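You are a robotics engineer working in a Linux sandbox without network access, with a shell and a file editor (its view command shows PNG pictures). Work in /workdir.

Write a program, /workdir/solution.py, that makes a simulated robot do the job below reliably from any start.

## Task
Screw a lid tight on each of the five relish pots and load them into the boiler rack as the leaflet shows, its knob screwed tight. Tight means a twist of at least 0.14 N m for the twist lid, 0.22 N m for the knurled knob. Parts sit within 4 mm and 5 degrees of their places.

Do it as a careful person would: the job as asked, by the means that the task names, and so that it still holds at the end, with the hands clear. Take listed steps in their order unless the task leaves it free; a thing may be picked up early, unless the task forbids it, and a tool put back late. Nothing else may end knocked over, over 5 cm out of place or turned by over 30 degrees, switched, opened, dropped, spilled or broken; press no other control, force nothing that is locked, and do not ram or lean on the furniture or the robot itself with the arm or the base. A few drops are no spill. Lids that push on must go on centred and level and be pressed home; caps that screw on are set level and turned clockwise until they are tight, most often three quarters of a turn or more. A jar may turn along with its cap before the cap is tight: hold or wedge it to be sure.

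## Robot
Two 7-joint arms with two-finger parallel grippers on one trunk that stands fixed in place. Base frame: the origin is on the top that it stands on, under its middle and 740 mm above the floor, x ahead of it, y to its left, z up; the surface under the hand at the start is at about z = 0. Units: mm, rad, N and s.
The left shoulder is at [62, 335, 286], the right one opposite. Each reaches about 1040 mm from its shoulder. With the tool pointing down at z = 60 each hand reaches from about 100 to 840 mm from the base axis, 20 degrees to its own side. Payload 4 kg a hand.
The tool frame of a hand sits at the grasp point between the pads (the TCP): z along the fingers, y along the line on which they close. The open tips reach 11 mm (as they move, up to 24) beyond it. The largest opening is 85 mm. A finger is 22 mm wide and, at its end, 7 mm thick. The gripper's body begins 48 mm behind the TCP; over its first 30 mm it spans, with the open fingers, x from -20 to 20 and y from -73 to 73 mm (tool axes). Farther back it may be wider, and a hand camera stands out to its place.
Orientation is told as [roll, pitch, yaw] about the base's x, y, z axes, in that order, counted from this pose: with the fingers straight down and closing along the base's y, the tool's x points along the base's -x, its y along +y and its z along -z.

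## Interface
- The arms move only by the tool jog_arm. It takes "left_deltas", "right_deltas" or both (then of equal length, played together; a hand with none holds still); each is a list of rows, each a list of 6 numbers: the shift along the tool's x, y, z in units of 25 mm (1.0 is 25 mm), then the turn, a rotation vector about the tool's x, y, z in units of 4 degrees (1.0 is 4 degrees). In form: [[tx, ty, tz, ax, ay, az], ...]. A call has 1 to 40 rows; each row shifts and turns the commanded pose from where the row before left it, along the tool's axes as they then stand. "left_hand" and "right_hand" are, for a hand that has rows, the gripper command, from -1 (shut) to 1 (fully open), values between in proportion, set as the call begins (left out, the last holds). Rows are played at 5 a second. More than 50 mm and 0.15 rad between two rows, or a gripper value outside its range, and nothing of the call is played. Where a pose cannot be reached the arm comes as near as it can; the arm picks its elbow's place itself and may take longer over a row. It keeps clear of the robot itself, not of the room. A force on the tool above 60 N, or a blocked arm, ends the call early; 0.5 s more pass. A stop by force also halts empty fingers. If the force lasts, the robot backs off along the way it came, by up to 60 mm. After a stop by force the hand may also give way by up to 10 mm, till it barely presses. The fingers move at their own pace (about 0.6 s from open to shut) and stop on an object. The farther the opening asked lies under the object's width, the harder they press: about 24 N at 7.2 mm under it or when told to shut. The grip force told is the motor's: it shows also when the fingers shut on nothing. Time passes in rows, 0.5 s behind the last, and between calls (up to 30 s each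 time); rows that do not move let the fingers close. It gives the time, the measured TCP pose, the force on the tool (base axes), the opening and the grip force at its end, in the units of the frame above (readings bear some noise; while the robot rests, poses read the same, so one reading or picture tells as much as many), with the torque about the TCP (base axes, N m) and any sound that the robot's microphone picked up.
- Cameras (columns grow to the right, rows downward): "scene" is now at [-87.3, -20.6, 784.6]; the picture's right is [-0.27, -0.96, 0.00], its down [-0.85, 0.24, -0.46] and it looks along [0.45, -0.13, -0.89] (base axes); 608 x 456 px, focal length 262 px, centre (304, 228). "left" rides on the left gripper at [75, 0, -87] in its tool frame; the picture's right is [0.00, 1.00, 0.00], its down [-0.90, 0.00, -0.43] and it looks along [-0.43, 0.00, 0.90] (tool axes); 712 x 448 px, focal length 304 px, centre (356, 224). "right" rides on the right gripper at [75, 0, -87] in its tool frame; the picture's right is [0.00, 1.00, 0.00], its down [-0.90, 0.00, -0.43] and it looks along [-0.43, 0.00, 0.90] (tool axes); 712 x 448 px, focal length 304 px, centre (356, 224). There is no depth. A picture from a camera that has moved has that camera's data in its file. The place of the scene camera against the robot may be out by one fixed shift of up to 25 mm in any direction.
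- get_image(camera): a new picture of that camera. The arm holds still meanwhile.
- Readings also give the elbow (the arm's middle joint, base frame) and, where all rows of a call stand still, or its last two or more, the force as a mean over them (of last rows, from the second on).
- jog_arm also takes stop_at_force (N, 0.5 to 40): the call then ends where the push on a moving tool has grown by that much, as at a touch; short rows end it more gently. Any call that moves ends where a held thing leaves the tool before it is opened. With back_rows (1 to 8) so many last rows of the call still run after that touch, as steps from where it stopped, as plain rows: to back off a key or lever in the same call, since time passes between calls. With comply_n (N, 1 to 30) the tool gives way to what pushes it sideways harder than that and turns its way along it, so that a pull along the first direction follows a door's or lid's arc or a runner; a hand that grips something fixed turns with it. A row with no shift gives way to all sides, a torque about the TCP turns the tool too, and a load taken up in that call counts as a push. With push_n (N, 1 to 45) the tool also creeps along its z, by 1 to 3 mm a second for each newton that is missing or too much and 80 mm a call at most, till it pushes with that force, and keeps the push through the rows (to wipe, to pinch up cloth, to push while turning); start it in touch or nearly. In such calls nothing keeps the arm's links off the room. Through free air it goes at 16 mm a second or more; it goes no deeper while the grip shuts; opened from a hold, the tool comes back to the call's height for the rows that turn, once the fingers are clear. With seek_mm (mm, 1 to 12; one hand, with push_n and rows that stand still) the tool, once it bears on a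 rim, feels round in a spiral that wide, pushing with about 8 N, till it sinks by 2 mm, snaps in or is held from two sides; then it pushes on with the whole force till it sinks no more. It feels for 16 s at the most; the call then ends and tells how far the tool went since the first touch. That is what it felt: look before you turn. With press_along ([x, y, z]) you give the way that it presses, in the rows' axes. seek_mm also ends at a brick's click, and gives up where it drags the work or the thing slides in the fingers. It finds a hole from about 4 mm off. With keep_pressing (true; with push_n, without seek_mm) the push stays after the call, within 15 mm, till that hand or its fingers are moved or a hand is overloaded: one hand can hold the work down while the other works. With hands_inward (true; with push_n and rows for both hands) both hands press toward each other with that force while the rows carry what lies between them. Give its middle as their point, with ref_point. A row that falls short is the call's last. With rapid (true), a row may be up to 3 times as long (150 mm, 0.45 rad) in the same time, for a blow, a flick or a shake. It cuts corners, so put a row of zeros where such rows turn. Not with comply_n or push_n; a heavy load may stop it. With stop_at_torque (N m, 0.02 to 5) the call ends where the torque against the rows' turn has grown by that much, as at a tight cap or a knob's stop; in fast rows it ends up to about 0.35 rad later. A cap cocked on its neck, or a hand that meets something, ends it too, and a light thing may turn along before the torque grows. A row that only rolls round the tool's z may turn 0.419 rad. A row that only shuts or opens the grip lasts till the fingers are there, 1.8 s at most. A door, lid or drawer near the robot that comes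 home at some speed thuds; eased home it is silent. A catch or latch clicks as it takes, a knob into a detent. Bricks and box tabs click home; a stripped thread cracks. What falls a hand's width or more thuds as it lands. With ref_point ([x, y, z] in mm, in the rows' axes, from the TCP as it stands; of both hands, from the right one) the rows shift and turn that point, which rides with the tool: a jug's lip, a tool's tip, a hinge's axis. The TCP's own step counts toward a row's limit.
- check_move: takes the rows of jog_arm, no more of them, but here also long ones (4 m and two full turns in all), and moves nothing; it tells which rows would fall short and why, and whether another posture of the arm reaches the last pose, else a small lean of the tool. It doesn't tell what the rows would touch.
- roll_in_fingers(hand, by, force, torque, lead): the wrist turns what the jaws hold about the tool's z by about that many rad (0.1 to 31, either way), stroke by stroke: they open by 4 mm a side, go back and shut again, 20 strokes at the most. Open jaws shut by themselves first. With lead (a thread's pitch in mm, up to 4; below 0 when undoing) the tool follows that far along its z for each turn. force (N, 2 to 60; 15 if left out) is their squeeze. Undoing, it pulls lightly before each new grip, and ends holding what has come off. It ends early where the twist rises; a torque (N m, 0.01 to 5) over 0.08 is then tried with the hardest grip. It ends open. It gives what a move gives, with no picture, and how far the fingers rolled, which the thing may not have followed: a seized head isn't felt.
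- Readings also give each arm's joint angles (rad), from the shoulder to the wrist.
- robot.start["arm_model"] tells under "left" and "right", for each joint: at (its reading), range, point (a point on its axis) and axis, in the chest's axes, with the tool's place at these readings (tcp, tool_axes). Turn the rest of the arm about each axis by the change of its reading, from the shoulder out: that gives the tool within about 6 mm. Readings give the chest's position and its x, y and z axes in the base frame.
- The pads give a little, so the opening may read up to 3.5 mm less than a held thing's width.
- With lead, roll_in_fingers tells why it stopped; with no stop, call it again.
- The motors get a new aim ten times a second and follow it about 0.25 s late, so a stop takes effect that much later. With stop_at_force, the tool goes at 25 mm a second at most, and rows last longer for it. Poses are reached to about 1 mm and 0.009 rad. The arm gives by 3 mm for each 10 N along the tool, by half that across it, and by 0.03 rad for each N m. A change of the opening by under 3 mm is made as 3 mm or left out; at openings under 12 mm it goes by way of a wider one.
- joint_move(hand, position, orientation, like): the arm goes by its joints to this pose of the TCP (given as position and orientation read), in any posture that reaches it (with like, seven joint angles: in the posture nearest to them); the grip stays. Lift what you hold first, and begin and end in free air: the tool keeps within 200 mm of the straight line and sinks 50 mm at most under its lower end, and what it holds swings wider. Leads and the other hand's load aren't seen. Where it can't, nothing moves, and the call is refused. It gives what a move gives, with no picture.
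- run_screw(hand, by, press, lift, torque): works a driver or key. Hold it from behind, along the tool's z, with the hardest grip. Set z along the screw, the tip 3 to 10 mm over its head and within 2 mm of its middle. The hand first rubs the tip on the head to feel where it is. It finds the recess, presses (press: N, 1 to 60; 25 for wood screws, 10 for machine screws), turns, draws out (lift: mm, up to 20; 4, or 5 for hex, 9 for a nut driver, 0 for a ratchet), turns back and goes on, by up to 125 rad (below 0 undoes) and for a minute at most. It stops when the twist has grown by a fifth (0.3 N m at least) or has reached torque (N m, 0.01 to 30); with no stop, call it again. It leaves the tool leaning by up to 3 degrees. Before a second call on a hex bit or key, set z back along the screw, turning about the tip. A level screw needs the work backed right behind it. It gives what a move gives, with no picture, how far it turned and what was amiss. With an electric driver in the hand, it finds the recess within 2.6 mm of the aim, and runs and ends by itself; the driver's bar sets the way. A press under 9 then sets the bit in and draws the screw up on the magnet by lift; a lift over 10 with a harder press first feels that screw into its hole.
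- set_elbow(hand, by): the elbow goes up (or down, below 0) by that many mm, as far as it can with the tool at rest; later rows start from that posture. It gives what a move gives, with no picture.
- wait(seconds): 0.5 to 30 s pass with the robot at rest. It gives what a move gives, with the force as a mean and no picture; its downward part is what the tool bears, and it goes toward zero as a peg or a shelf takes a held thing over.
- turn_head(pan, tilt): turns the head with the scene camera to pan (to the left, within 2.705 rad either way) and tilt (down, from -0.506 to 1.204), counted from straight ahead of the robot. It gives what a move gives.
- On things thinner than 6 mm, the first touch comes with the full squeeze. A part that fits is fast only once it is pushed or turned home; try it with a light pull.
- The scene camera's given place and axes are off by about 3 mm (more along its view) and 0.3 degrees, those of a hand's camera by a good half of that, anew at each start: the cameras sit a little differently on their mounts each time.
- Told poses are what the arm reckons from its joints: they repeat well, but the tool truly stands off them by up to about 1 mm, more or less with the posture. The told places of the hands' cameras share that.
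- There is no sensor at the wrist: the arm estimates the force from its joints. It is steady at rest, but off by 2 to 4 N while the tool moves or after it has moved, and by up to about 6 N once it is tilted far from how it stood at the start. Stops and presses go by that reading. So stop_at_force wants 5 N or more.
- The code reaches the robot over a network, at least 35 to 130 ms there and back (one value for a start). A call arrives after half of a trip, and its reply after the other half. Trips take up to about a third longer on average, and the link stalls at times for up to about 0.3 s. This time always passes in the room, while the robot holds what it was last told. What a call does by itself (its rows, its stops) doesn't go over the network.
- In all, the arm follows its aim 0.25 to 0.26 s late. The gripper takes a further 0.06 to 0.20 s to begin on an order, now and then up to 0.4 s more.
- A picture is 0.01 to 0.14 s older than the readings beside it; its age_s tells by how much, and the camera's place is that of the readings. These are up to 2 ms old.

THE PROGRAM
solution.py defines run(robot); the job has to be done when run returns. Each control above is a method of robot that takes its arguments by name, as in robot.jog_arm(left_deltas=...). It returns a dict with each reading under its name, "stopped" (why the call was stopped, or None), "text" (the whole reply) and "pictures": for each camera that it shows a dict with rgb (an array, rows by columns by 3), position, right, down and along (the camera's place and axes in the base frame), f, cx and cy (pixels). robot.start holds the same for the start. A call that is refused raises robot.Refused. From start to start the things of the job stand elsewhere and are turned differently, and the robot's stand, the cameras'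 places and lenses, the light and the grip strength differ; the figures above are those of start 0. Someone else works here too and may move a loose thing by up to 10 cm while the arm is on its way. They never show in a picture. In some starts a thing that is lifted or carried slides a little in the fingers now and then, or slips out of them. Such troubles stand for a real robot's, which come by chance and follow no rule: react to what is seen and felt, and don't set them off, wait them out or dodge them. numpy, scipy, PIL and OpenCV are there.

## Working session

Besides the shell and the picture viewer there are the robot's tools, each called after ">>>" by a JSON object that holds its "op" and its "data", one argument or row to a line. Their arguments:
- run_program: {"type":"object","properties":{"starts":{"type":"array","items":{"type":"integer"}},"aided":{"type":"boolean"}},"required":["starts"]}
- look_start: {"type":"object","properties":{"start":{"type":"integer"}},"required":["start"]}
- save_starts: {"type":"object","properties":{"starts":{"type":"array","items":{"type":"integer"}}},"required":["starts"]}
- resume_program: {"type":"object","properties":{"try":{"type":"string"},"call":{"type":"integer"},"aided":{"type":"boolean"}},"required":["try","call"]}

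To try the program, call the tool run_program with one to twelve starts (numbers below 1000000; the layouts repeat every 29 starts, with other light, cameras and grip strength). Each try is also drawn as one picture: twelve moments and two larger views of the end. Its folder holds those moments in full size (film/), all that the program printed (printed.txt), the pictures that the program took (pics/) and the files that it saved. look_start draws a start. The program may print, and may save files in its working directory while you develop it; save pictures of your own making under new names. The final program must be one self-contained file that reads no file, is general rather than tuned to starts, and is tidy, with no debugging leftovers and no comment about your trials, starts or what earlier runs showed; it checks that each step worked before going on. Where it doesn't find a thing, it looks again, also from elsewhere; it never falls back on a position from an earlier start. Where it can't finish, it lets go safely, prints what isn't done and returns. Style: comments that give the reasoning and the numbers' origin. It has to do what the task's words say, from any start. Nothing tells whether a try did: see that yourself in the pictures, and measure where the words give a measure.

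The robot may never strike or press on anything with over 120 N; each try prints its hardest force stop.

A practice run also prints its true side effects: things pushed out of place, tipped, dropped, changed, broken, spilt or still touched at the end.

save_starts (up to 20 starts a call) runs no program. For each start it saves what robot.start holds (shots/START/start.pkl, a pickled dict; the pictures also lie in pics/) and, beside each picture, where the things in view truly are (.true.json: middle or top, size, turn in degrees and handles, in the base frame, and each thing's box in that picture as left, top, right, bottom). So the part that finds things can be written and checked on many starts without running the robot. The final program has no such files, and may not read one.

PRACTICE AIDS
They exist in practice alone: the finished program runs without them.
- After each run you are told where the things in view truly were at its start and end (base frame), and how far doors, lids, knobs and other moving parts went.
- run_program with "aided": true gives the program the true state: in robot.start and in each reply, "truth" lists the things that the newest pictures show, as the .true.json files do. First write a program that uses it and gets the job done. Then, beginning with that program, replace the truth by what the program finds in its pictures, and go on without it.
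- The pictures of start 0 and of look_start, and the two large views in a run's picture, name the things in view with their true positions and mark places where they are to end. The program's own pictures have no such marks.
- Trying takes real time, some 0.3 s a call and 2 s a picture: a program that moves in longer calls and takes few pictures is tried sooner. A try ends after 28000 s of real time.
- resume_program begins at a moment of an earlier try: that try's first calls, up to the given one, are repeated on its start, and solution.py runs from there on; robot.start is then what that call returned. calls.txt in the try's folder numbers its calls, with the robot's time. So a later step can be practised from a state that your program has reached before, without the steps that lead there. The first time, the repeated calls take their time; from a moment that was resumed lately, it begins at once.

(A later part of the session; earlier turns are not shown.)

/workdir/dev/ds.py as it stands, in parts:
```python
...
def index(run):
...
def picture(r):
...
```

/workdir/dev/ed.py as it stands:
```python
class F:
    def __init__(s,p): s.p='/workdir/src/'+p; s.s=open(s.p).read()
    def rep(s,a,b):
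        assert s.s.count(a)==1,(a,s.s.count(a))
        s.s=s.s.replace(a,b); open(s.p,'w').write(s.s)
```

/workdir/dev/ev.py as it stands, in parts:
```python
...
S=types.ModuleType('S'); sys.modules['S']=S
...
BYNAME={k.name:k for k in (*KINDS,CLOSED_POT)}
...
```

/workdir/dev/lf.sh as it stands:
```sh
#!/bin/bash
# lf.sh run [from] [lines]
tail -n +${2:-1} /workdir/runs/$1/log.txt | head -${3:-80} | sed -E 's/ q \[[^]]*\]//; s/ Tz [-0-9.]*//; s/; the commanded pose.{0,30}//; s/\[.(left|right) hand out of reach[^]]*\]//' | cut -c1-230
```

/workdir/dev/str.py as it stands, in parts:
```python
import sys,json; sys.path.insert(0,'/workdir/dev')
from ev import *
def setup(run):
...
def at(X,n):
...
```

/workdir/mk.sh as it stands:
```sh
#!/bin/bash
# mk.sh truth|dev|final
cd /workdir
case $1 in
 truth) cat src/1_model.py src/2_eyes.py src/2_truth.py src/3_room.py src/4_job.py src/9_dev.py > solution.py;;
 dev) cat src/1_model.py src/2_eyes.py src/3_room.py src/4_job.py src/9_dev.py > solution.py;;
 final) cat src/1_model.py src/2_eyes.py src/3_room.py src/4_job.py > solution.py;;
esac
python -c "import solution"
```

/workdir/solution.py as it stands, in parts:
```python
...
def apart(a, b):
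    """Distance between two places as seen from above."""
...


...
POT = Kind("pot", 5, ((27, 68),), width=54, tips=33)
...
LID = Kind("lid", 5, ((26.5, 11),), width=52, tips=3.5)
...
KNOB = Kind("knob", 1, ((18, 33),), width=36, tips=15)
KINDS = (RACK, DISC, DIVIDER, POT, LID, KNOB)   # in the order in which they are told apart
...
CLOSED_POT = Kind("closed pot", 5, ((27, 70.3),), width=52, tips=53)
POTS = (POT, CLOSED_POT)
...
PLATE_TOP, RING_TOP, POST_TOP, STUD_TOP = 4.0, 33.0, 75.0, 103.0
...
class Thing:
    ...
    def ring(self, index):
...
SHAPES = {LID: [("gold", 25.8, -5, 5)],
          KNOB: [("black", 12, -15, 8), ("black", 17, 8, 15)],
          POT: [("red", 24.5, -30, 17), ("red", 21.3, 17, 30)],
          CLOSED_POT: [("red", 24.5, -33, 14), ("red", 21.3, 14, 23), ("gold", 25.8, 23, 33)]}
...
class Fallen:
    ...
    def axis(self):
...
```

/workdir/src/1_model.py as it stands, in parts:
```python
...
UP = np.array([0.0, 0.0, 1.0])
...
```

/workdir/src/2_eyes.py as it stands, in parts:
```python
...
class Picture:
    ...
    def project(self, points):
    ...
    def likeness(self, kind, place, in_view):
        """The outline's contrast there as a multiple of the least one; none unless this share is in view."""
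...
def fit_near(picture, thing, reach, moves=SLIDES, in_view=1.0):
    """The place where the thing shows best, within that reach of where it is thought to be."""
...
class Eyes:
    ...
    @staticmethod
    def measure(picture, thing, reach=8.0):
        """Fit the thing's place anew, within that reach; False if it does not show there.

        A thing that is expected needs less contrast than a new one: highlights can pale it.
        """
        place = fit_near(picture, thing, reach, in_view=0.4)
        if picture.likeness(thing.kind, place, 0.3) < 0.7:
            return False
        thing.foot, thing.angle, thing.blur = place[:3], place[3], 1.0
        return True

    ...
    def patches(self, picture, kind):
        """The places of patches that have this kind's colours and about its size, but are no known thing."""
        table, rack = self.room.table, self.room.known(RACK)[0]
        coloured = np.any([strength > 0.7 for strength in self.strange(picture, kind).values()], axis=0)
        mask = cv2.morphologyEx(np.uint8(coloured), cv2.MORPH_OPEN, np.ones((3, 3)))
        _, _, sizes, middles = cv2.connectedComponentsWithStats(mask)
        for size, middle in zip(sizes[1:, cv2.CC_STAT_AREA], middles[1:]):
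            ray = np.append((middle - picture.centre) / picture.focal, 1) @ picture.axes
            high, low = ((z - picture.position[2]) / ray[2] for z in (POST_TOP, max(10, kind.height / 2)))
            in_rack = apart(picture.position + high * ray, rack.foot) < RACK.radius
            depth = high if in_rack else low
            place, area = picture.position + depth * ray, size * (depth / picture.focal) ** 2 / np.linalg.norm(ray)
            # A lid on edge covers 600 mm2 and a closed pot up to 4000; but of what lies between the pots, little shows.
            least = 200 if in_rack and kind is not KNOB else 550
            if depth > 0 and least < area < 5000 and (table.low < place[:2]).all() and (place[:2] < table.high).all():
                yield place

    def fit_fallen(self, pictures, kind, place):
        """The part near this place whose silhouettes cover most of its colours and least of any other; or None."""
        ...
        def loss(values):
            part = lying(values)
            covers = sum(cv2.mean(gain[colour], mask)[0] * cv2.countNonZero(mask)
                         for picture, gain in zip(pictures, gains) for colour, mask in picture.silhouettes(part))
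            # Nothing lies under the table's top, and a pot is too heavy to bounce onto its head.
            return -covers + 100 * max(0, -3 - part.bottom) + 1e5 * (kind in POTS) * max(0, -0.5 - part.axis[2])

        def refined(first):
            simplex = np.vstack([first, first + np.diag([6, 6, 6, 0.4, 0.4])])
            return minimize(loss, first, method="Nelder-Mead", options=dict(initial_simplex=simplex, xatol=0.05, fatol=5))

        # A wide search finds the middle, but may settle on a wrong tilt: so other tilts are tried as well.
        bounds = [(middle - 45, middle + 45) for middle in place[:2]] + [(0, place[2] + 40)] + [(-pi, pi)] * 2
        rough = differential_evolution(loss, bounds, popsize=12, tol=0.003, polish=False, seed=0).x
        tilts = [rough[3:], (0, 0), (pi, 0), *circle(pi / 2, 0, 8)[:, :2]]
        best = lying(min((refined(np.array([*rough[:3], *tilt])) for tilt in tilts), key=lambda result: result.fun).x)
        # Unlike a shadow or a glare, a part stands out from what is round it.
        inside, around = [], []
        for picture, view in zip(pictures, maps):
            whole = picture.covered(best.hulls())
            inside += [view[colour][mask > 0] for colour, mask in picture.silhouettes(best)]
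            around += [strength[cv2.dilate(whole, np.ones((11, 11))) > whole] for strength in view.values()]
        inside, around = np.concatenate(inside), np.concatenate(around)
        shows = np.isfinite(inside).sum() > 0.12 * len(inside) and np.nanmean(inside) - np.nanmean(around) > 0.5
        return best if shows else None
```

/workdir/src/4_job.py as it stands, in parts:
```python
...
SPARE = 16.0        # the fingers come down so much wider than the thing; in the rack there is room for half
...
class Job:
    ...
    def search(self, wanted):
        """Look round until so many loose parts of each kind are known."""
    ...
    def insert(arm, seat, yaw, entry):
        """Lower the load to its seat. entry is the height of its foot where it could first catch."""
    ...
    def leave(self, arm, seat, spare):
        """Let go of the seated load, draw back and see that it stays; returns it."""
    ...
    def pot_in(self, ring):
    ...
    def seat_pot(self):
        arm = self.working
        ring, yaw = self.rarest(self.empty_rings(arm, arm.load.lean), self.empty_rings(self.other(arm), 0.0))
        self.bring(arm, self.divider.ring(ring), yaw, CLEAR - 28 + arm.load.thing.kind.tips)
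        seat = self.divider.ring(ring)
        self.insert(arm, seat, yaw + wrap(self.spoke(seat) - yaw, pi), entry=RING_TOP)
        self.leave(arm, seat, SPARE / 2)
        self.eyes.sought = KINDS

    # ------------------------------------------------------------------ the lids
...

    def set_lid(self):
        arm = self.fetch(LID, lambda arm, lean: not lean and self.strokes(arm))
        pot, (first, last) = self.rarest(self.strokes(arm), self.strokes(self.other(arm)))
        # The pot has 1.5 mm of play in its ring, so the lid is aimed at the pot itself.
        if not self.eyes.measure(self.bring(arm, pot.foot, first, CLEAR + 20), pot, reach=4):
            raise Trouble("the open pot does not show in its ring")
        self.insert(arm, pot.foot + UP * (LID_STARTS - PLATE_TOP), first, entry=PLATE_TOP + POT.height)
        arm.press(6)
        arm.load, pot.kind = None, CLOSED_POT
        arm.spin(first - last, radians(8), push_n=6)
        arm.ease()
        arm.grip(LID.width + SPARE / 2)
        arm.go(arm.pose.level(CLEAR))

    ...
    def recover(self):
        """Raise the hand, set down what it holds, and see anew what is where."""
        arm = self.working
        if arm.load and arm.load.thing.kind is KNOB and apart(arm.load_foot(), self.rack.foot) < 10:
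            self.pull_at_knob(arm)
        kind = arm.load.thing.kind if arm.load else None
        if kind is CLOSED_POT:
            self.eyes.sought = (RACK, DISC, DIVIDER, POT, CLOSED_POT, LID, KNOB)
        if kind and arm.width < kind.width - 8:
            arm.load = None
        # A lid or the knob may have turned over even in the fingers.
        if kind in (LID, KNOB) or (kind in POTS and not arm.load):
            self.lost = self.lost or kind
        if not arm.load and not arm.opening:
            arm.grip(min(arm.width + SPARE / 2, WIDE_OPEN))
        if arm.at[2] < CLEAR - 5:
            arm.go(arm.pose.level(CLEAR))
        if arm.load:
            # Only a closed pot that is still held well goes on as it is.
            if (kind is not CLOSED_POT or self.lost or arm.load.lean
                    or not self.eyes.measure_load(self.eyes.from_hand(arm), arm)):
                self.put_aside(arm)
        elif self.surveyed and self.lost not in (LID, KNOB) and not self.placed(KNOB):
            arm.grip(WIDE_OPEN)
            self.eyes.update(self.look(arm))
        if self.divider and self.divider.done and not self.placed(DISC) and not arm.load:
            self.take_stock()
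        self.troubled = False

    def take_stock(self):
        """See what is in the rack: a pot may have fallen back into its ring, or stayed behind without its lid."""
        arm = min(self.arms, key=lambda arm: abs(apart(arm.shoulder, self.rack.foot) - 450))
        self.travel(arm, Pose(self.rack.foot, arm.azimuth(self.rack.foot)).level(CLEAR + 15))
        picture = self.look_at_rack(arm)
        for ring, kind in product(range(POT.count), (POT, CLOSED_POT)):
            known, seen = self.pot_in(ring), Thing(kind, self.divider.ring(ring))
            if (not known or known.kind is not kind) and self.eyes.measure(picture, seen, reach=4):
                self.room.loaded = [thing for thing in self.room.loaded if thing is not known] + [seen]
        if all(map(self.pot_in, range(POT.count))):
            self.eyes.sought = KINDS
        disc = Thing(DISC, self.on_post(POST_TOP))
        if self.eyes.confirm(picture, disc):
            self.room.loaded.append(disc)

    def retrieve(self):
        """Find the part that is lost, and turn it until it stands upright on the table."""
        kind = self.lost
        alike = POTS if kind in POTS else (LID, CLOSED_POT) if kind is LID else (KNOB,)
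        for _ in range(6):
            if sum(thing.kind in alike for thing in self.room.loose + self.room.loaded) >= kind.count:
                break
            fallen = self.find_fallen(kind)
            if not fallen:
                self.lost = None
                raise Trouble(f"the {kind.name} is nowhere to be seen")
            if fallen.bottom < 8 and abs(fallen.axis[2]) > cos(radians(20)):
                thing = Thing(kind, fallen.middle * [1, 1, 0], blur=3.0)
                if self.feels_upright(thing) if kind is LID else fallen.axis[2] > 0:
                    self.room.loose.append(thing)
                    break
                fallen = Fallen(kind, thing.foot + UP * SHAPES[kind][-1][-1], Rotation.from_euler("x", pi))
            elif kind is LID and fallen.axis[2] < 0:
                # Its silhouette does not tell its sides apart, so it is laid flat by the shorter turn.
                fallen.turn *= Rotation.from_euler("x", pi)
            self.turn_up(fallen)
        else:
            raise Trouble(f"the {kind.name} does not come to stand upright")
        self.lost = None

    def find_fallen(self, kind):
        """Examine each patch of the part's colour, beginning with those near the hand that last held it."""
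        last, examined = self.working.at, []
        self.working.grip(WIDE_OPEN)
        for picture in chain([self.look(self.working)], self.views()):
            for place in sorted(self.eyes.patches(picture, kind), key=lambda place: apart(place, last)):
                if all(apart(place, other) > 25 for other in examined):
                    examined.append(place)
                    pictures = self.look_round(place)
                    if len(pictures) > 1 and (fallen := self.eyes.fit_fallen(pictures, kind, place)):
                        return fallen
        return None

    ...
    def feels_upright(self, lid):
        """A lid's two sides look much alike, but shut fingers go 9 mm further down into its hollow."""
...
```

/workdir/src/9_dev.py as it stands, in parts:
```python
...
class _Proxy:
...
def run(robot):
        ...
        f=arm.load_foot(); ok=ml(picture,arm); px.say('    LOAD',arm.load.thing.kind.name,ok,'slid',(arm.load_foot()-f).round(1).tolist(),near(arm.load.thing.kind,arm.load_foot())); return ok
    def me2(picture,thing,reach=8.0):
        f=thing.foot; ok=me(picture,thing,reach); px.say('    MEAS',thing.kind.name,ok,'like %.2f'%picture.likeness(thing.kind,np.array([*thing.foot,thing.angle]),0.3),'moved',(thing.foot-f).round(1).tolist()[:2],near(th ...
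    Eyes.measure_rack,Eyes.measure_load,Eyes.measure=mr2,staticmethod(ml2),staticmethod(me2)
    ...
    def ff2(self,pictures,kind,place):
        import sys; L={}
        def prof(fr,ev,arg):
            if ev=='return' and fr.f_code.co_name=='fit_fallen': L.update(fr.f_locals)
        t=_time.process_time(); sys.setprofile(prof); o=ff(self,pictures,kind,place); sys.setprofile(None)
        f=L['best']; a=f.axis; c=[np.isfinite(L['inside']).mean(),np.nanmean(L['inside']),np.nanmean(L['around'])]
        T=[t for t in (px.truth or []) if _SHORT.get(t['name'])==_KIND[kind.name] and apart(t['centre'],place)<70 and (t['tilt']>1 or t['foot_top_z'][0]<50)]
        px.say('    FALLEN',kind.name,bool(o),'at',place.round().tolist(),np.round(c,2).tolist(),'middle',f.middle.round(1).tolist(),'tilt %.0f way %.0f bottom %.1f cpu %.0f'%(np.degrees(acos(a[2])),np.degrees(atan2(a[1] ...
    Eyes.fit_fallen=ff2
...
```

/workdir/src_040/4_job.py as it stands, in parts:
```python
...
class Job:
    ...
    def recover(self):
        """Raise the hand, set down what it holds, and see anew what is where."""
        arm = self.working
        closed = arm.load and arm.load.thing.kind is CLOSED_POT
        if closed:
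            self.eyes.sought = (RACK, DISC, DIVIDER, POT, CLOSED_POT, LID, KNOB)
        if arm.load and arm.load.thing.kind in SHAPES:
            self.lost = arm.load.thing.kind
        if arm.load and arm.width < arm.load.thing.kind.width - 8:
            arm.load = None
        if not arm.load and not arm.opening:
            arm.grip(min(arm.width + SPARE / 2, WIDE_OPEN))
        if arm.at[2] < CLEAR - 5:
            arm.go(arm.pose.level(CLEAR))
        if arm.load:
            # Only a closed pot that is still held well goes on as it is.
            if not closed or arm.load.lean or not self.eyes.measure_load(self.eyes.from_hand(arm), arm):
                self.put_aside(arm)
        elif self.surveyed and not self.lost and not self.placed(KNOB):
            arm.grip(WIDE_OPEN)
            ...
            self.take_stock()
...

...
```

```bash
cd /workdir; python - <<'E'
import sys; sys.path.insert(0,'dev')
from ed import F
f=F('2_eyes.py')
f.rep("def measure(picture, thing, reach=8.0):","def measure(picture, thing, reach=8.0, least=0.7):")
f.rep("if picture.likeness(thing.kind, place, 0.3) < 0.7:","if picture.likeness(thing.kind, place, 0.3) < least:")
f=F('9_dev.py')
f.rep("def me2(picture,thing,reach=8.0):","def me2(picture,thing,reach=8.0,least=0.7):")
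f.rep("ok=me(picture,thing,reach);","ok=me(picture,thing,reach,least);")
f=F('4_job.py')
f.rep("self.eyes.measure(picture, seen, reach=4):","self.eyes.measure(picture, seen, reach=4, least=1.1):")
f.rep('''        if all(map(self.pot_in, range(POT.count))):
            self.eyes.sought = KINDS
''','')
f.rep('''        self.leave(arm, seat, SPARE / 2)
        self.eyes.sought = KINDS
''','''        self.leave(arm, seat, SPARE / 2)
''')
f.rep('''    def set_lid(self):
''','''    def set_lid(self):
        self.eyes.sought = KINDS   # all the pots are in the rack
''')
a=f.s.index("            if fallen.bottom < 8 and"); b=f.s.index("                fallen = Fallen(kind, thing.foot")
f.rep(f.s[a:b],'''            seats = [self.divider.ring(ring) for ring in range(POT.count) if kind in POTS and not self.pot_in(ring)]
            seat = next((seat for seat in seats if apart(seat, fallen.middle) < 5), None)
            if seat is not None and fallen.middle[2] < RING_TOP + 12:
                self.room.loaded.append(Thing(kind, seat))   # it has fallen into a ring
                break
            if fallen.bottom < 8 and abs(fallen.axis[2]) > cos(radians(20)):
                thing = Thing(kind, fallen.middle * [1, 1, 0], blur=3.0)
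                if self.feels_upright(thing) if kind is LID else fallen.axis[2] > 0:
                    self.room.loose.append(thing)
                    break
''')
E
python dev/mkres.py 040_start200 158; cat dev/harness2.py >> solution.py; echo "_DROPKIND=POT; _DROPS=[('ring',14,180,90,0),('ring',16,90,95,0),('ring',18,130,80,0),('ring',30,-90,110,0),('ring',12,-60,80,0),('ring',10,20,42,0),('ring',9,100,42,0)]" >> solution.py
cat > dev/sm.sh <<'E'
#!/bin/bash
grep -E "=====|>>>|FALLEN|END|STOP.*limit|Error" /workdir/runs/$1/log.txt | grep -v ": dropped" | sed -E 's/ q \[[^]]*\]//; s/ real.*//' | cut -c1-${3:-200} | head -${2:-70}
E
chmod +x dev/sm.sh
```

```text
(no output)
```

>>> {"op": "resume_program", "data": {
  "try": "040_start200",
  "call": 158,
  "aided": true
}}

```text
start 200: the program ran to its end; ended at 1842 s after 850 calls; force stops 0; side effects: none; picture: runs/042_start200/film.png
truly, at the start (base frame, mm): boiler rack middle [300.0, 180.0, 52.0], turned -90.0 degrees; ring divider middle [435.0, -210.0, 26.0], turned -99.0 degrees; relish pot middle [161.0, 329.0, 34.0], turned 148.0 degrees; relish pot middle [366.0, 410.0, 34.0], turned -87.0 degrees; relish pot middle [253.0, 355.0, 34.0], turned 150.0 degrees; clamp disc middle [375.0, 586.0, 9.0], turned 179.0 degrees; twist lid middle [221.0, -100.0, 6.0], turned -54.0 degrees; twist lid middle [473.0, 43.0, 6.0], turned -110.0 degrees; twist lid middle [303.0, -13.0, 6.0], turned 166.0 degrees; twist lid middle [143.0, 237.0, 6.0], turned -98.0 degrees; twist lid middle [179.0, 1.0, 6.0], turned -136.0 degrees; knurled knob middle [443.0, -64.0, 17.0], turned 65.0 degrees; leaflet middle [630.0, 172.0, 133.0], turned -91.0 degrees
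truly, at the end (base frame, mm): boiler rack middle [300.0, 180.0, 52.0], turned -90.0 degrees; ring divider middle [298.0, 174.0, 30.0], turned -18.0 degrees; relish pot middle [245.0, 179.0, 38.0], turned 142.0 degrees; relish pot middle [283.0, 125.0, 38.0], turned 151.0 degrees; relish pot middle [346.0, 146.0, 38.0], turned 40.0 degrees; relish pot middle [283.0, 233.0, 38.0], turned 71.0 degrees; relish pot middle [429.0, 329.0, 34.0], turned -99.0 degrees; clamp disc middle [375.0, 586.0, 9.0], turned 179.0 degrees; twist lid middle [221.0, -100.0, 6.0], turned -54.0 degrees; twist lid middle [473.0, 43.0, 6.0], turned -110.0 degrees; twist lid middle [303.0, -13.0, 6.0], turned 166.0 degrees; twist lid middle [143.0, 237.0, 6.0], turned -98.0 degrees; twist lid middle [179.0, 1.0, 6.0], turned -136.0 degrees; knurled knob middle [443.0, -64.0, 17.0], turned 65.0 degrees; leaflet middle [630.0, 172.0, 133.0], turned -91.0 degrees
drop 7: dropped
drop 6: dropped
drop 5: dropped
drop 4: dropped
drop 3: no pot is in sight
drop 2: no pot is in sight
drop 1: no pot is in sight
```

```bash
cd /workdir; dev/sm.sh 042_start200
```

```text
===== drop 7 call 0
>>> DROPPED ring 14 180 90 0
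===== clearing up call 26
===== retrieving a part call 34
    FALLEN pot True at [350.0, 225.0, 75.0] [0.9, 0.97, 0.04] middle [351.0, 221.2, 51.4] tilt 62 way 62 bottom 15.8 cpu 11 [([282.0, 233.0, 38.0], 0), ([350.0, 222.0, 52.0], 61)]
    FALLEN pot True at [428.0, 303.0, 34.0] [1.0, 0.91, 0.02] middle [430.7, 302.3, 32.4] tilt 1 way -43 bottom 1.9 cpu 7 [([432.0, 302.0, 34.0], 0)]
===== drop 6 call 70
>>> DROPPED ring 16 90 95 0
===== clearing up call 85
===== retrieving a part call 93
    FALLEN pot True at [356.0, 211.0, 75.0] [0.85, 0.93, 0.03] middle [354.9, 204.3, 51.7] tilt 37 way -41 bottom 13.1 cpu 7 [([346.0, 146.0, 38.0], 0), ([354.0, 205.0, 52.0], 38)]
    FALLEN pot True at [458.0, 152.0, 34.0] [1.0, 0.9, 0.03] middle [455.2, 153.9, 32.5] tilt 3 way -32 bottom 1.3 cpu 10 [([458.0, 153.0, 34.0], 0)]
===== drop 5 call 130
>>> DROPPED ring 18 130 80 0
===== clearing up call 145
===== retrieving a part call 153
    FALLEN pot True at [354.0, 218.0, 75.0] [0.88, 0.93, 0.02] middle [352.4, 214.6, 53.9] tilt 16 way 28 bottom 18.3 cpu 8 [([352.0, 215.0, 52.0], 16)]
    FALLEN pot True at [431.0, 300.0, 34.0] [1.0, 0.87, 0.04] middle [431.8, 303.4, 32.7] tilt 4 way -33 bottom 1.0 cpu 6 [([432.0, 304.0, 34.0], 0)]
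===== drop 4 call 188
>>> DROPPED ring 30 -90 110 0
===== clearing up call 208
===== retrieving a part call 216
    FALLEN pot False at [825.0, -148.0, 34.0] [1.0, 0.73, 0.64] middle [823.9, -251.6, 157.3] tilt 83 way 95 bottom 129.3 cpu 15 []
    FALLEN pot False at [810.0, -330.0, 34.0] [1.0, 0.76, 0.43] middle [788.4, -387.8, 190.7] tilt 64 way -111 bottom 155.5 cpu 11 []
    FALLEN pot True at [439.0, 333.0, 34.0] [1.0, 0.82, 0.08] middle [433.2, 329.6, 39.1] tilt 14 way -134 bottom 4.1 cpu 10 [([429.0, 329.0, 34.0], 180)]
===== drop 3 call 251
>>> drop 3: no pot is in sight
===== clearing up call 410
===== retrieving a part call 415
    FALLEN pot False at [812.0, -97.0, 34.0] [1.0, 0.75, 0.69] middle [823.1, -216.8, 144.5] tilt 64 way 98 bottom 109.7 cpu 13 []
    FALLEN pot False at [823.0, -225.0, 34.0] [1.0, 0.74, 0.53] middle [811.3, -310.2, 172.5] tilt 79 way 76 bottom 143.0 cpu 9 []
    FALLEN pot False at [816.0, -326.0, 34.0] [1.0, 0.77, 0.47] middle [793.9, -383.6, 188.7] tilt 64 way -112 bottom 153.7 cpu 9 []
    FALLEN pot True at [438.0, 334.0, 34.0] [1.0, 0.8, 0.07] middle [428.6, 330.5, 38.6] tilt 13 way -62 bottom 3.8 cpu 6 [([429.0, 329.0, 34.0], 180)]
===== drop 2 call 459
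>>> drop 2: no pot is in sight
===== clearing up call 619
===== retrieving a part call 624
    FALLEN pot False at [820.0, -125.0, 34.0] [1.0, 0.74, 0.64] middle [824.2, -230.1, 155.1] tilt 55 way -112 bottom 117.9 cpu 15 []
    FALLEN pot True at [439.0, 334.0, 34.0] [1.0, 0.82, 0.07] middle [433.0, 329.6, 40.0] tilt 13 way -139 bottom 5.2 cpu 13 [([429.0, 329.0, 34.0], 180)]
===== drop 1 call 650
>>> drop 1: no pot is in sight
===== clearing up call 809
===== retrieving a part call 814
    FALLEN pot False at [812.0, -150.0, 34.0] [1.0, 0.74, 0.6] middle [814.6, -253.3, 156.2] tilt 84 way 93 bottom 128.8 cpu 14 []
    FALLEN pot False at [827.0, -324.0, 34.0] [1.0, 0.74, 0.47] middle [801.8, -382.7, 189.8] tilt 63 way -114 bottom 154.5 cpu 9 []
    FALLEN pot True at [439.0, 334.0, 34.0] [1.0, 0.8, 0.08] middle [428.5, 331.9, 39.3] tilt 18 way -72 bottom 3.2 cpu 6 [([429.0, 329.0, 34.0], 180)]
===== end call 849
END R(300,180,0 y-90 t0) V(298,174,4 y-18 t0) P(245,179,4 y142 t0) P(283,125,4 y151 t0) P(346,146,4 y40 t0) P(283,233,4 y71 t0) P(429,329,0 y-99 t180) D(375,586,0 y179 t0) L(221,-100,0 y-54 t0) L(473,
```

```bash
cd /workdir; python - <<'E'
import sys; sys.path.insert(0,'dev')
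from ed import F
f=F('2_eyes.py')
f.rep('''            # Nothing lies under the table's top, and a pot is too heavy to bounce onto its head.
            return -covers + 100 * max(0, -3 - part.bottom) + 1e5 * (kind in POTS) * max(0, -0.5 - part.axis[2])
''','''            return 100 * max(0, -3 - part.bottom) - covers   # nothing lies under the table's top
''')
E
head -1 runs/042_start200/states.jsonl | cut -c1-80; cat dev/ds.py | head -30
cat > dev/pf2.py <<'E'
"""refit all FALLEN lines of a run"""
import sys,json,re; sys.path.insert(0,'/workdir/dev')
from str import *
run=sys.argv[1]; X=setup(run); L=open(f'/workdir/runs/{run}/log.txt').read().split('\n'); pics=[]; cols=[]
mn=S.minimize
for l in L:
    if 'PIC' in l and 'look_round' in l: pics.append(int(l.split()[0]))
    if 'FALLEN' in l:
        m=re.search(r'FALLEN (.*?) (True|False) at (\[.*?\])',l); ns,pics=pics,[]
        if m.group(2)=='False' and len(sys.argv)<3: continue
        P=[at(X,n)[0] for n in ns]; res=[]
        def m2(*a,**k): r=mn(*a,**k); res.append(r); return r
        S.minimize=m2
        f=X.eyes.fit_fallen(P,BYNAME[m.group(1)],np.array(eval(m.group(3))))
        ax=lambda r:Rotation.from_rotvec([*r.x[3:],0]).apply(UP); b=min(res,key=lambda r:r.fun); o=[r for r in res if ax(r)@ax(b)<0]
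        print(ns,bool(f),b.x[:3].round(1),'tilt %.0f'%np.degrees(acos(ax(b)[2])),'loss %.0f other %.0f'%(b.fun,min([r.fun for r in o],default=0)),l[l.index('cpu'):][-40:])
E
python dev/pf2.py 042_start200
```

```text
{"n": 0, "table": [[-50.0, -430.0], [830.0, 780.0]], "leaflet": [[533.875, 170.7
"""dataset of logged pictures with truth"""
import json,glob,os,cv2,numpy as np,pickle
def index(run):
    recs=[json.loads(l) for l in open(f'/workdir/runs/{run}/pics.jsonl')]
    files=sorted(f for f in glob.glob(f'/workdir/runs/{run}/pics/*.png') if not os.path.basename(f).startswith('000_'))
    meta={f:json.load(open(f[:-4]+'.json')) for f in files}
    out=[]
    for r in recs:
        m=[f for f in files if f.endswith(r['cam']+'.png') and np.allclose(meta[f]['position'],r['position'],atol=0.06)]
        if m: r['file']=m[0]; files.remove(m[0]); r['run']=run; out.append(r)
    return out
def picture(r):
    c=json.load(open(r['file'][:-4]+'.json')); c['rgb']=cv2.imread(r['file'])[...,::-1].copy(); return c
def runs(pat='0[12][168]_*'): return sorted(os.path.basename(os.path.dirname(f)) for f in glob.glob(f'/workdir/runs/{pat}/pics.jsonl'))
_c={}
def allrecs(pat='0[12][1238]_*'):
    return [r for run in runs(pat) for r in index(run)]
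if __name__=='__main__':
    from collections import Counter
    R=allrecs(); print(len(R),runs('0[12][18]_*')); print(Counter(r['who'].split('/')[-1] for r in R)); print(json.dumps({k:v for k,v in R[20].items() if k not in('truth','things')})); print(R[20]['truth'][0]); print(open(R[20]['file'][:-4]+'.json').read())
[39, 42, 45] True [350.9 221.4  52.2] tilt 61 loss -5937 other -5776 , 38.0], 0), ([350.0, 222.0, 52.0], 61)]
[64, 67, 70] True [430.7 302.4  32.4] tilt 2 loss -6602 other -6546 cpu 7 [([432.0, 302.0, 34.0], 0)]
[98, 101, 104] True [354.7 204.1  51.3] tilt 38 loss -4943 other -4854 , 38.0], 0), ([354.0, 205.0, 52.0], 38)]
[124, 127, 130] True [455.2 153.5  32.3] tilt 2 loss -6283 other -6268 cpu 10 [([458.0, 153.0, 34.0], 0)]
[158, 161, 164] True [352.8 214.4  53.8] tilt 16 loss -4292 other -4279 cpu 8 [([352.0, 215.0, 52.0], 16)]
[182, 185, 188] True [432.1 303.2  32.5] tilt 3 loss -5785 other -5557 cpu 6 [([432.0, 304.0, 34.0], 0)]
[245, 248, 251] True [430.4 329.   32. ] tilt 177 loss -5138 other -4901 cpu 10 [([429.0, 329.0, 34.0], 180)]
[453, 456, 459] True [430.  330.9  32.6] tilt 171 loss -4634 other -4474 cpu 6 [([429.0, 329.0, 34.0], 180)]
[644, 647, 650] True [432.5 329.5  32.1] tilt 172 loss -5129 other -4847 cpu 13 [([429.0, 329.0, 34.0], 180)]
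[843, 846, 849] True [430.2 330.6  32.8] tilt 171 loss -4705 other -4532 cpu 6 [([429.0, 329.0, 34.0], 180)]
```

```bash
cd /workdir; python - <<'E'
import sys,json; sys.path.insert(0,'/workdir/dev')
from str import *
X=setup('042_start200'); cols=[]
for ns,xy in (([64,67,70],(432,302)),([124,127,130],(458,153)),([182,185,188],(432,304)),([245,248,251],(429,329)),([453,456,459],(429,329))):
    o=[]
    for n in ns:
        p,r=at(X,n); t=Thing(POT,np.array([*xy,0.])); pl=fit_near(p,t,8,in_view=0.4); o.append((round(float(p.likeness(POT,pl,0.3)),2),round(apart(pl,xy),1)))
        if ns[0] in(64,245):
            u,v=p.project(np.array([*xy,34.])); cols.append(cv2.resize(cv2.getRectSubPix(np.ascontiguousarray(p.rgb[...,::-1]),(130,130),(float(u),float(v))),None,fx=1.5,fy=1.5))
    print(ns,o)
cv2.imwrite('/workdir/v/a.png',np.hstack(cols))
E
python dev/pf2.py 041_start200
```

```text
[64, 67, 70] [(1.57, 0.4), (2.01, 1.5), (1.86, 1.1)]
[124, 127, 130] [(1.52, 1.8), (2.17, 2.6), (1.78, 1.5)]
[182, 185, 188] [(1.97, 1.2), (1.96, 2.7), (1.59, 2.1)]
[245, 248, 251] [(0.8, 5.7), (0.91, 4.3), (0.96, 3.4)]
[453, 456, 459] [(0.86, 6.4), (0.92, 3.2), (0.7, 10.0)]
[99, 102, 105] True [364.6 230.6  63.6] tilt 2 loss -4247 other -4142 cpu 6 [([364.0, 232.0, 66.0], 0)]
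[121, 124, 127] True [433.5 303.9  32.8] tilt 2 loss -6882 other -6700 cpu 6 [([433.0, 304.0, 34.0], 0)]
[157, 160, 163] True [435.8 227.9  25.3] tilt 91 loss -6230 other -5881 cpu 6 [([435.0, 229.0, 27.0], 90)]
[184, 187, 190] True [ 527.7 -122.8   33.3] tilt 1 loss -5574 other -5374 cpu 6 [([529.0, -123.0, 34.0], 0)]
```

View /workdir/v/a.png

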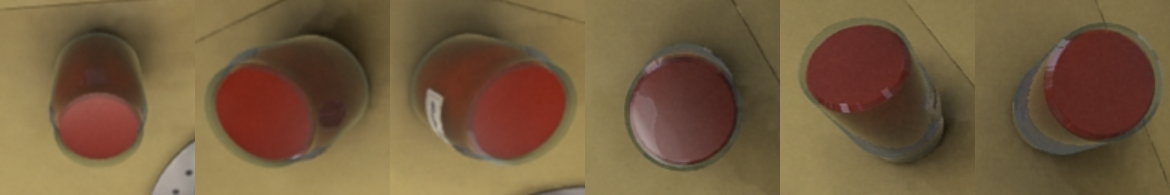

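```bash
cd /workdir; python - <<'E'
import sys; sys.path.insert(0,'dev')
from ed import F
f=F('2_eyes.py')
f.rep('''        # Unlike a shadow or a glare''','''        if kind is POT and abs(best.axis[2]) > cos(radians(25)):
            # From above its silhouette is much the same either way up, but only the mouth has the bright outline.
            pot = Thing(POT, best.middle + SHAPES[POT][-1][-1] * best.axis * np.sign(best.axis[2]) - 63 * UP)
            if any(self.measure(picture, copy(pot), reach=4, least=1.2) for picture in pictures) != (best.axis[2] > 0):
                best.turn *= Rotation.from_euler("x", pi)
        # Unlike a shadow or a glare''')
f.rep('''            if depth > 0 and least < area < 5000 and (table.low < place[:2]).all() and (place[:2] < table.high).all():
''','''            under = picture.position[:2] - ray[:2] * picture.position[2] / ray[2]
            if depth > 0 and least < area < 5000 and (table.low < under).all() and (under < table.high).all():
''')
f=F('4_job.py')
f.rep("elif self.surveyed and self.lost not in (LID, KNOB) and not","elif self.surveyed and not self.lost and not")
f.rep("if seat is not None and fallen.middle[2] < RING_TOP + 12:","if seat is not None and fallen.middle[2] < RING_TOP + 12 and fallen.axis[2] > 0:")
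E
sed -i "s/'tilt %.0f'%np.degrees(acos(ax(b)\[2\]))/'tilt %.0f'%np.degrees(acos(f.axis[2] if f else 0))/" dev/pf2.py; python dev/pf2.py 042_start200 | cut -c1-75
python dev/mkres.py 040_start200 158; cat dev/harness2.py >> solution.py; echo "_DROPKIND=POT; _DROPS=[('ring',30,-90,110,0),('ring',35,-100,110,0),('ring',40,170,120,0),('ring',12,-60,80,0),('ring',10,20,42,0),('ring',9,100,42,0)]" >> solution.py
```

```text
[39, 42, 45] True [350.9 221.4  52.2] tilt 61 loss -5937 other -5776 , 38.0
[64, 67, 70] True [430.7 302.4  32.4] tilt 2 loss -6602 other -6546 cpu 7 [
[98, 101, 104] True [354.7 204.1  51.3] tilt 38 loss -4943 other -4854 , 38
[124, 127, 130] True [455.2 153.5  32.3] tilt 2 loss -6283 other -6268 cpu 
[158, 161, 164] True [352.8 214.4  53.8] tilt 16 loss -4292 other -4279 cpu
[182, 185, 188] True [432.1 303.2  32.5] tilt 3 loss -5785 other -5557 cpu 
[245, 248, 251] True [430.4 329.   32. ] tilt 177 loss -5138 other -4901 cp
[453, 456, 459] True [430.  330.9  32.6] tilt 171 loss -4634 other -4474 cp
[644, 647, 650] True [432.5 329.5  32.1] tilt 172 loss -5129 other -4847 cp
[843, 846, 849] True [430.2 330.6  32.8] tilt 171 loss -4705 other -4532 cp
```

>>> {"op": "resume_program", "data": {
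  "try": "040_start200",
  "call": 158,
  "aided": true
}}

```text
start 200: the program ran to its end; ended at 1177 s after 416 calls; force stops 0; side effects: none; picture: runs/043_start200/film.png
truly, at the start (base frame, mm): boiler rack middle [300.0, 180.0, 52.0], turned -90.0 degrees; ring divider middle [435.0, -210.0, 26.0], turned -99.0 degrees; relish pot middle [161.0, 329.0, 34.0], turned 148.0 degrees; relish pot middle [366.0, 410.0, 34.0], turned -87.0 degrees; relish pot middle [253.0, 355.0, 34.0], turned 150.0 degrees; clamp disc middle [375.0, 586.0, 9.0], turned 179.0 degrees; twist lid middle [221.0, -100.0, 6.0], turned -54.0 degrees; twist lid middle [473.0, 43.0, 6.0], turned -110.0 degrees; twist lid middle [303.0, -13.0, 6.0], turned 166.0 degrees; twist lid middle [143.0, 237.0, 6.0], turned -98.0 degrees; twist lid middle [179.0, 1.0, 6.0], turned -136.0 degrees; knurled knob middle [443.0, -64.0, 17.0], turned 65.0 degrees; leaflet middle [630.0, 172.0, 133.0], turned -91.0 degrees
truly, at the end (base frame, mm): boiler rack middle [300.0, 180.0, 52.0], turned -90.0 degrees; ring divider middle [299.0, 174.0, 30.0], turned -18.0 degrees; relish pot middle [245.0, 179.0, 38.0], turned 142.0 degrees; relish pot middle [283.0, 125.0, 38.0], turned 151.0 degrees; relish pot middle [346.0, 146.0, 38.0], turned 42.0 degrees; relish pot middle [282.0, 233.0, 38.0], turned 71.0 degrees; relish pot middle [431.0, 275.0, 34.0], turned 111.0 degrees; clamp disc middle [375.0, 586.0, 9.0], turned 179.0 degrees; twist lid middle [221.0, -100.0, 6.0], turned -54.0 degrees; twist lid middle [473.0, 43.0, 6.0], turned -110.0 degrees; twist lid middle [303.0, -13.0, 6.0], turned 166.0 degrees; twist lid middle [143.0, 237.0, 6.0], turned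 -98.0 degrees; twist lid middle [179.0, 1.0, 6.0], turned -136.0 degrees; knurled knob middle [443.0, -64.0, 17.0], turned 65.0 degrees; leaflet middle [630.0, 172.0, 133.0], turned -91.0 degrees
drop 6: dropped
drop 5: dropped
drop 4: dropped
drop 3: dropped
retrieving a part: the fingers have missed the fallen pot
drop 2: dropped
drop 1: dropped
```

```bash
cd /workdir; dev/sm.sh 043_start200
```

```text
===== drop 6 call 0
>>> DROPPED ring 30 -90 110 0
===== clearing up call 27
===== retrieving a part call 33
    FALLEN pot True at [500.0, 413.0, 34.0] [0.91, 0.92, 0.04] middle [498.1, 401.0, 28.2] tilt 96 way -92 bottom 2.1 cpu 8 [([499.0, 402.0, 27.0], 90)]
    FALLEN pot True at [681.0, 478.0, 34.0] [0.96, 0.9, 0.01] middle [681.5, 477.5, 32.9] tilt 0 way -10 bottom 2.7 cpu 23 [([683.0, 478.0, 34.0], 0)]
===== drop 5 call 75
>>> DROPPED ring 35 -100 110 0
===== clearing up call 90
===== retrieving a part call 96
    FALLEN pot True at [432.0, 313.0, 34.0] [1.0, 0.76, 0.02] middle [428.9, 319.2, 24.7] tilt 91 way -130 bottom -0.1 cpu 11 [([431.0, 320.0, 27.0], 90)]
    FALLEN pot True at [407.0, 302.0, 34.0] [1.0, 0.89, 0.04] middle [407.6, 300.0, 32.8] tilt 4 way -17 bottom 1.3 cpu 20 [([408.0, 301.0, 34.0], 0)]
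===== drop 4 call 147
>>> DROPPED ring 40 170 120 0
===== clearing up call 165
===== retrieving a part call 171
    FALLEN pot True at [344.0, 228.0, 75.0] [0.87, 0.97, 0.04] middle [344.6, 223.8, 51.4] tilt 54 way 94 bottom 14.0 cpu 9 [([282.0, 233.0, 38.0], 0), ([344.0, 225.0, 53.0], 54)]
    FALLEN pot True at [430.0, 308.0, 34.0] [1.0, 0.92, 0.02] middle [431.6, 307.5, 32.9] tilt 1 way -44 bottom 2.2 cpu 11 [([433.0, 307.0, 34.0], 0)]
===== drop 3 call 211
>>> DROPPED ring 12 -60 80 0
===== clearing up call 226
===== retrieving a part call 232
    FALLEN pot True at [336.0, 218.0, 75.0] [0.77, 0.96, 0.07] middle [337.0, 214.1, 52.8] tilt 28 way 157 bottom 14.9 cpu 10 [([282.0, 233.0, 38.0], 0), ([337.0, 215.0, 53.0], 27)]
>>> retrieving a part: the fingers have missed the fallen pot
===== clearing up call 250
===== retrieving a part call 257
    FALLEN pot True at [337.0, 218.0, 75.0] [0.77, 0.96, 0.07] middle [337.5, 214.6, 53.1] tilt 27 way 159 bottom 15.3 cpu 10 [([282.0, 233.0, 38.0], 0), ([337.0, 216.0, 53.0], 27)]
    FALLEN pot True at [394.0, 338.0, 34.0] [1.0, 0.89, 0.02] middle [382.8, 327.2, 33.0] tilt 1 way -152 bottom 2.7 cpu 18 [([381.0, 327.0, 34.0], 0)]
===== drop 2 call 292
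>>> DROPPED ring 10 20 42 0
===== clearing up call 312
===== retrieving a part call 319
    FALLEN pot True at [340.0, 212.0, 75.0] [0.76, 0.96, 0.04] middle [339.2, 202.0, 52.4] tilt 41 way -128 bottom 13.8 cpu 13 [([346.0, 146.0, 38.0], 0), ([282.0, 233.0, 38.0], 0), ([339.0, 203.0, 53
    FALLEN pot True at [435.0, 275.0, 34.0] [1.0, 0.94, 0.03] middle [433.8, 275.8, 33.7] tilt 3 way -36 bottom 2.6 cpu 12 [([433.0, 276.0, 34.0], 0)]
===== drop 1 call 354
>>> DROPPED ring 9 100 42 0
===== clearing up call 372
===== retrieving a part call 379
    FALLEN pot True at [354.0, 211.0, 75.0] [0.8, 0.95, 0.04] middle [353.4, 201.9, 52.3] tilt 38 way -55 bottom 13.8 cpu 13 [([346.0, 146.0, 38.0], 0), ([353.0, 203.0, 53.0], 38)]
    FALLEN pot True at [427.0, 276.0, 34.0] [1.0, 0.89, 0.03] middle [431.5, 274.4, 32.8] tilt 2 way -45 bottom 1.8 cpu 20 [([431.0, 275.0, 34.0], 0)]
===== end call 415
END R(300,180,0 y-90 t0) V(299,174,4 y-18 t0) P(245,179,4 y142 t0) P(283,125,4 y151 t0) P(346,146,4 y42 t0) P(282,233,4 y71 t0) P(431,275,0 y111 t0) D(375,586,0 y179 t0) L(221,-100,0 y-54 t0) L(473,43
```

```bash
cd /workdir; n=$(grep -n "fingers have missed" runs/043_start200/log.txt | cut -d: -f1); dev/lf.sh 043_start200 $((n-6)) 7; grep -E "take_hold/grip" runs/043_start200/log.txt | grep turn_up | sed -E 's/.* w ([0-9.]+ [0-9.]+).*/\1/' | tr '\n' ';'
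python dev/mkres.py 040_start200 485; cat dev/harness2.py >> solution.py; echo "_DROPKIND=CLOSED_POT; _DROPS=[('ring',30,-90,110,0),('ring',14,180,90,0),('ring',16,90,95,0),('ring',12,-60,80,0),('ring',40,170,120,0),('ring',8,20,42,0),('ring',0,0,60,0),('table',0,70,110,25)]" >> solution.py
```

```text
    FALLEN pot True at [336.0, 218.0, 75.0] [0.77, 0.96, 0.07] middle [337.0, 214.1, 52.8] tilt 28 way 157 bottom 14.9 cpu 10 [([282.0, 233.0, 38.0], 0), ([337.0, 215.0, 53.0], 27)]
245 815.0 r  rieve/turn_up/travel/park/take_way dz-185 a98  [404.9, -490.1, 402.2] F [1.1, 0.1, -1.4] w 85.2 0.0   
247 819.0 l  retrieve/turn_up/travel/take_way dz230 a38 {'left_hand': 0.36} [341.8, 215.7, 178.1] F [-1.3, -1.1, -0.4] w 58.3 0.1   
248 820.3 l  retrieve/turn_up/go dz40 a0  [335.7, 216.6, 138.1] F [-2.2, -0.6, -0.3] w 58.3 0.0   P(337,215,6 y-53 t27)
249 823.9 l  retrieve/turn_up/take_hold/feel dz50 a0 {'stop_at_force': 7} [327.1, 218.6, 89.3] F [-1.1, -1.9, 0.2] w 58.3 0.1   P(337,215,6 y-53 t27)
250 825.5 l  retrieve/turn_up/take_hold/grip dz0 a0 {'left_hand': -1.0} [326.7, 218.5, 89.8] F [-3.0, -3.5, 1.5] w 52.0 20.1   P(337,216,6 y-53 t27)
>>> retrieving a part: the fingers have missed the fallen pot
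53.5 20.4;53.2 20.7;45.6 20.5;52.0 20.1;54.8 20.4;45.1 21.1;46.0 20.6;
```

>>> {"op": "resume_program", "data": {
  "try": "040_start200",
  "call": 485,
  "aided": true
}}

```text
start 200: the program ran to its end; ended at 1368 s after 248 calls; force stops 0; side effects: none; picture: runs/044_start200/film.png
truly, at the start (base frame, mm): boiler rack middle [300.0, 180.0, 52.0], turned -90.0 degrees; ring divider middle [435.0, -210.0, 26.0], turned -99.0 degrees; relish pot middle [161.0, 329.0, 34.0], turned 148.0 degrees; relish pot middle [366.0, 410.0, 34.0], turned -87.0 degrees; relish pot middle [253.0, 355.0, 34.0], turned 150.0 degrees; clamp disc middle [375.0, 586.0, 9.0], turned 179.0 degrees; twist lid middle [221.0, -100.0, 6.0], turned -54.0 degrees; twist lid middle [473.0, 43.0, 6.0], turned -110.0 degrees; twist lid middle [303.0, -13.0, 6.0], turned 166.0 degrees; twist lid middle [143.0, 237.0, 6.0], turned -98.0 degrees; twist lid middle [179.0, 1.0, 6.0], turned -136.0 degrees; knurled knob middle [443.0, -64.0, 17.0], turned 65.0 degrees; leaflet middle [630.0, 172.0, 133.0], turned -91.0 degrees
truly, at the end (base frame, mm): boiler rack middle [293.0, 164.0, 52.0], turned -99.0 degrees; ring divider middle [289.0, 160.0, 30.0], turned -47.0 degrees; relish pot middle [243.0, 190.0, 38.0], turned 150.0 degrees; relish pot middle [253.0, 125.0, 38.0], turned 157.0 degrees; relish pot middle [346.0, 178.0, 53.0], turned 90.0 degrees; relish pot middle [303.0, 219.0, 38.0], turned 62.0 degrees; relish pot middle [375.0, 266.0, 27.0], turned -71.0 degrees; clamp disc middle [375.0, 586.0, 9.0], turned 179.0 degrees; twist lid middle [343.0, 189.0, 81.0], turned -143.0 degrees; twist lid middle [243.0, 190.0, 69.0], turned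 111.0 degrees; twist lid middle [303.0, 219.0, 69.0], turned -76.0 degrees; twist lid middle [253.0, 125.0, 69.0], turned 127.0 degrees; knurled knob middle [439.0, -63.0, 17.0], turned 66.0 degrees; leaflet middle [630.0, 172.0, 133.0], turned -91.0 degrees
drop 8: dropped
drop 7: dropped
drop 6: dropped
clearing up: the rack has been moved
drop 5: dropped
drop 4: the fingers have missed the lid
drop 3: the fingers have missed the lid
drop 2: the fingers have missed the lid
drop 1: the fingers have missed the lid
```

```bash
cd /workdir; dev/sm.sh 044_start200 90 170
```

```text
===== drop 8 call 0
>>> DROPPED ring 30 -90 110 0
===== clearing up call 7
===== retrieving a part call 11
    FALLEN closed pot True at [452.0, 200.0, 35.0] [1.0, 0.74, 0.04] middle [452.6, 195.9, 23.7] tilt 89 way 64 bottom -1.8 cpu 23 [([451.0, 195.0, 27.0], 90)]
    FALLEN closed pot True at [540.0, -126.0, 35.0] [1.0, 0.92, 0.01] middle [529.2, -117.9, 35.0] tilt 2 way -92 bottom 1.0 cpu 20 [([531.0, -119.0, 34.0], 0)]
===== drop 7 call 52
>>> DROPPED ring 14 180 90 0
===== clearing up call 67
===== retrieving a part call 73
    FALLEN closed pot True at [356.0, 225.0, 75.0] [0.91, 0.8, 0.02] middle [354.6, 219.9, 52.1] tilt 71 way 40 bottom 18.2 cpu 14 [([352.0, 220.0, 53.0], 71)]
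    FALLEN closed pot True at [439.0, 311.0, 35.0] [1.0, 0.91, 0.01] middle [431.4, 299.3, 35.4] tilt 1 way -123 bottom 1.9 cpu 21 [([429.0, 300.0, 34.0], 0)]
===== drop 6 call 109
>>> DROPPED ring 16 90 95 0
===== clearing up call 126
>>> clearing up: the rack has been moved
===== clearing up call 132
===== retrieving a part call 135
    FALLEN closed pot True at [300.0, 87.0, 75.0] [0.23, 0.94, 0.02] middle [311.7, 106.3, 55.7] tilt 29 way -130 bottom 15.0 cpu 26 [([253.0, 124.0, 38.0], 0), ([311.0, 
    FALLEN closed pot True at [293.0, -38.0, 35.0] [0.78, 0.83, 0.02] middle [296.0, -32.7, 34.7] tilt 2 way -36 bottom 0.8 cpu 22 [([297.0, -33.0, 34.0], 0)]
===== drop 5 call 176
>>> DROPPED ring 12 -60 80 0
===== clearing up call 191
===== retrieving a part call 197
===== drop 4 call 197
>>> drop 4: the fingers have missed the lid
===== clearing up call 203
===== drop 3 call 209
>>> drop 3: the fingers have missed the lid
===== clearing up call 216
===== drop 2 call 222
>>> drop 2: the fingers have missed the lid
===== clearing up call 228
===== drop 1 call 234
>>> drop 1: the fingers have missed the lid
===== clearing up call 241
===== end call 247
END R(293,164,0 y-99 t0) V(289,160,4 y-47 t0) P(243,190,4 y150 t0) P(253,125,4 y157 t0) P(346,178,9 y90 t20) P(303,219,4 y62 t0) P(375,266,-5 y-71 t90) D(375,586,0 y179 t
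```

```bash
cd /workdir; n=$(grep -n "drop 6 call" runs/044_start200/log.txt | cut -d: -f1); dev/lf.sh 044_start200 $((n+10)) 22 | cut -c1-260
```

```text
119 1129.1 l  _drop/fetch/pick/go dz-15 a0  [428.1, 299.0, 88.4] F [-0.9, -0.7, -3.3] w 51.6 20.5   P(428,299,15 y-56 t0) L(428,299,74 y6 t0)
121 1132.9 l  _drop/travel/take_way dz-102 a-41  [337.6, 225.4, 189.5] F [-2.4, -1.5, -2.3] w 51.6 20.5   
122 1134.0 l  _drop/go dz21 a-0  [337.8, 226.1, 168.2] F [-0.8, -1.9, -2.2] w 51.6 20.3   
123 1135.4 l  _drop/grip dz0 a0 {'left_hand': 1.0} [337.8, 226.1, 168.2] F [-1.2, -1.9, -0.4] w 85.2 0.1  ['heard: thud'] 
124 1136.9 r wait _drop dz0 a0 {'seconds': 1.0} [404.9, -491.3, 397.9] F [-0.4, 1.7, 0.0] w 85.2 0.0   
125 1138.5 l  _drop/go dz-70 a-0  [338.1, 225.8, 238.0] F [0.5, -1.9, -0.4] w 85.2 0.2   
126 1140.0 l  _drop/grip dz0 a0 {'left_hand': -1.0} [338.2, 225.9, 238.0] F [0.4, -2.0, -0.4] w 0.0 16.9   
>>> DROPPED ring 16 90 95 0
>>> drop 6: dropped
===== clearing up call 126 real 404 cpu 117
127 1141.2 l  recover/grip dz0 a0 {'left_hand': -0.81} [338.2, 225.9, 238.0] F [0.5, -2.1, -0.4] w 7.9 0.0   
129 1144.7 l  er/take_stock/travel/park/take_way dz-162 a11  [404.5, 490.2, 400.7] F [-0.8, -1.2, -0.3] w 7.9 0.0   
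131 1150.8 r  recover/take_stock/travel/take_way dz198 a-90  [299.4, 178.7, 201.9] F [-1.2, -0.4, -0.8] w 85.2 0.1   
132 PIC right recover/take_stock/look_at_rack/look
    RACK True [0.1, 0.45] moved [-7.5, -15.8] err [0.4, -1.0, 0.0] yaw -99.0 tilt 0.0
>>> clearing up: the rack has been moved
===== clearing up call 132 real 414 cpu 118
134 1152.9 r  recover/take_stock/travel/take_way dz2 a-0  [293.9, 162.9, 200.1] F [-0.8, 2.8, -0.3] w 85.2 0.1   
135 PIC right recover/take_stock/look_at_rack/look
    RACK True [0.45, 0.45] moved [0.0, 0.2] err [0.4, -0.8, 0.0] yaw -99.0 tilt 0.0
    MEAS pot False like 0.00 moved [0.0, 0.0] err [0.9, -0.7, -0.0] yaw 60.0 tilt 0.0
    MEAS pot False like 0.00 moved [0.0, 0.0] err [0.9, -0.7, -0.0] yaw 150.0 tilt 0.0
```

```bash
cd /workdir; python - <<'E'
import sys; sys.path.insert(0,'dev')
from ed import F
f=F('4_job.py')
f.rep('''        """See what is in the rack: a pot may have fallen back into its ring, or stayed behind without its lid."""
''','''        """See what is in the rack: a pot may have stayed behind without its lid, or a lid fallen onto a pot."""
''')
f.rep('''        for ring, kind in product(range(POT.count), (POT, CLOSED_POT)):
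''','''        if self.lost in POTS:
            return   # one that has jammed in its ring could pass for seated from this one side
        for ring, kind in product(range(POT.count), POTS):
''')
f.rep("reach=4, least=1.1):","reach=4):")
E
python dev/mkres.py 040_start200 485; cat dev/harness2.py >> solution.py; echo "_DROPKIND=CLOSED_POT; _DROPS=[('ring',12,-60,80,0),('ring',40,170,120,0),('ring',8,20,42,0),('ring',0,0,60,0),('table',0,70,110,25),('ring',6,200,60,0),('ring',33,-95,115,0)]" >> solution.py
```

```text
(no output)
```

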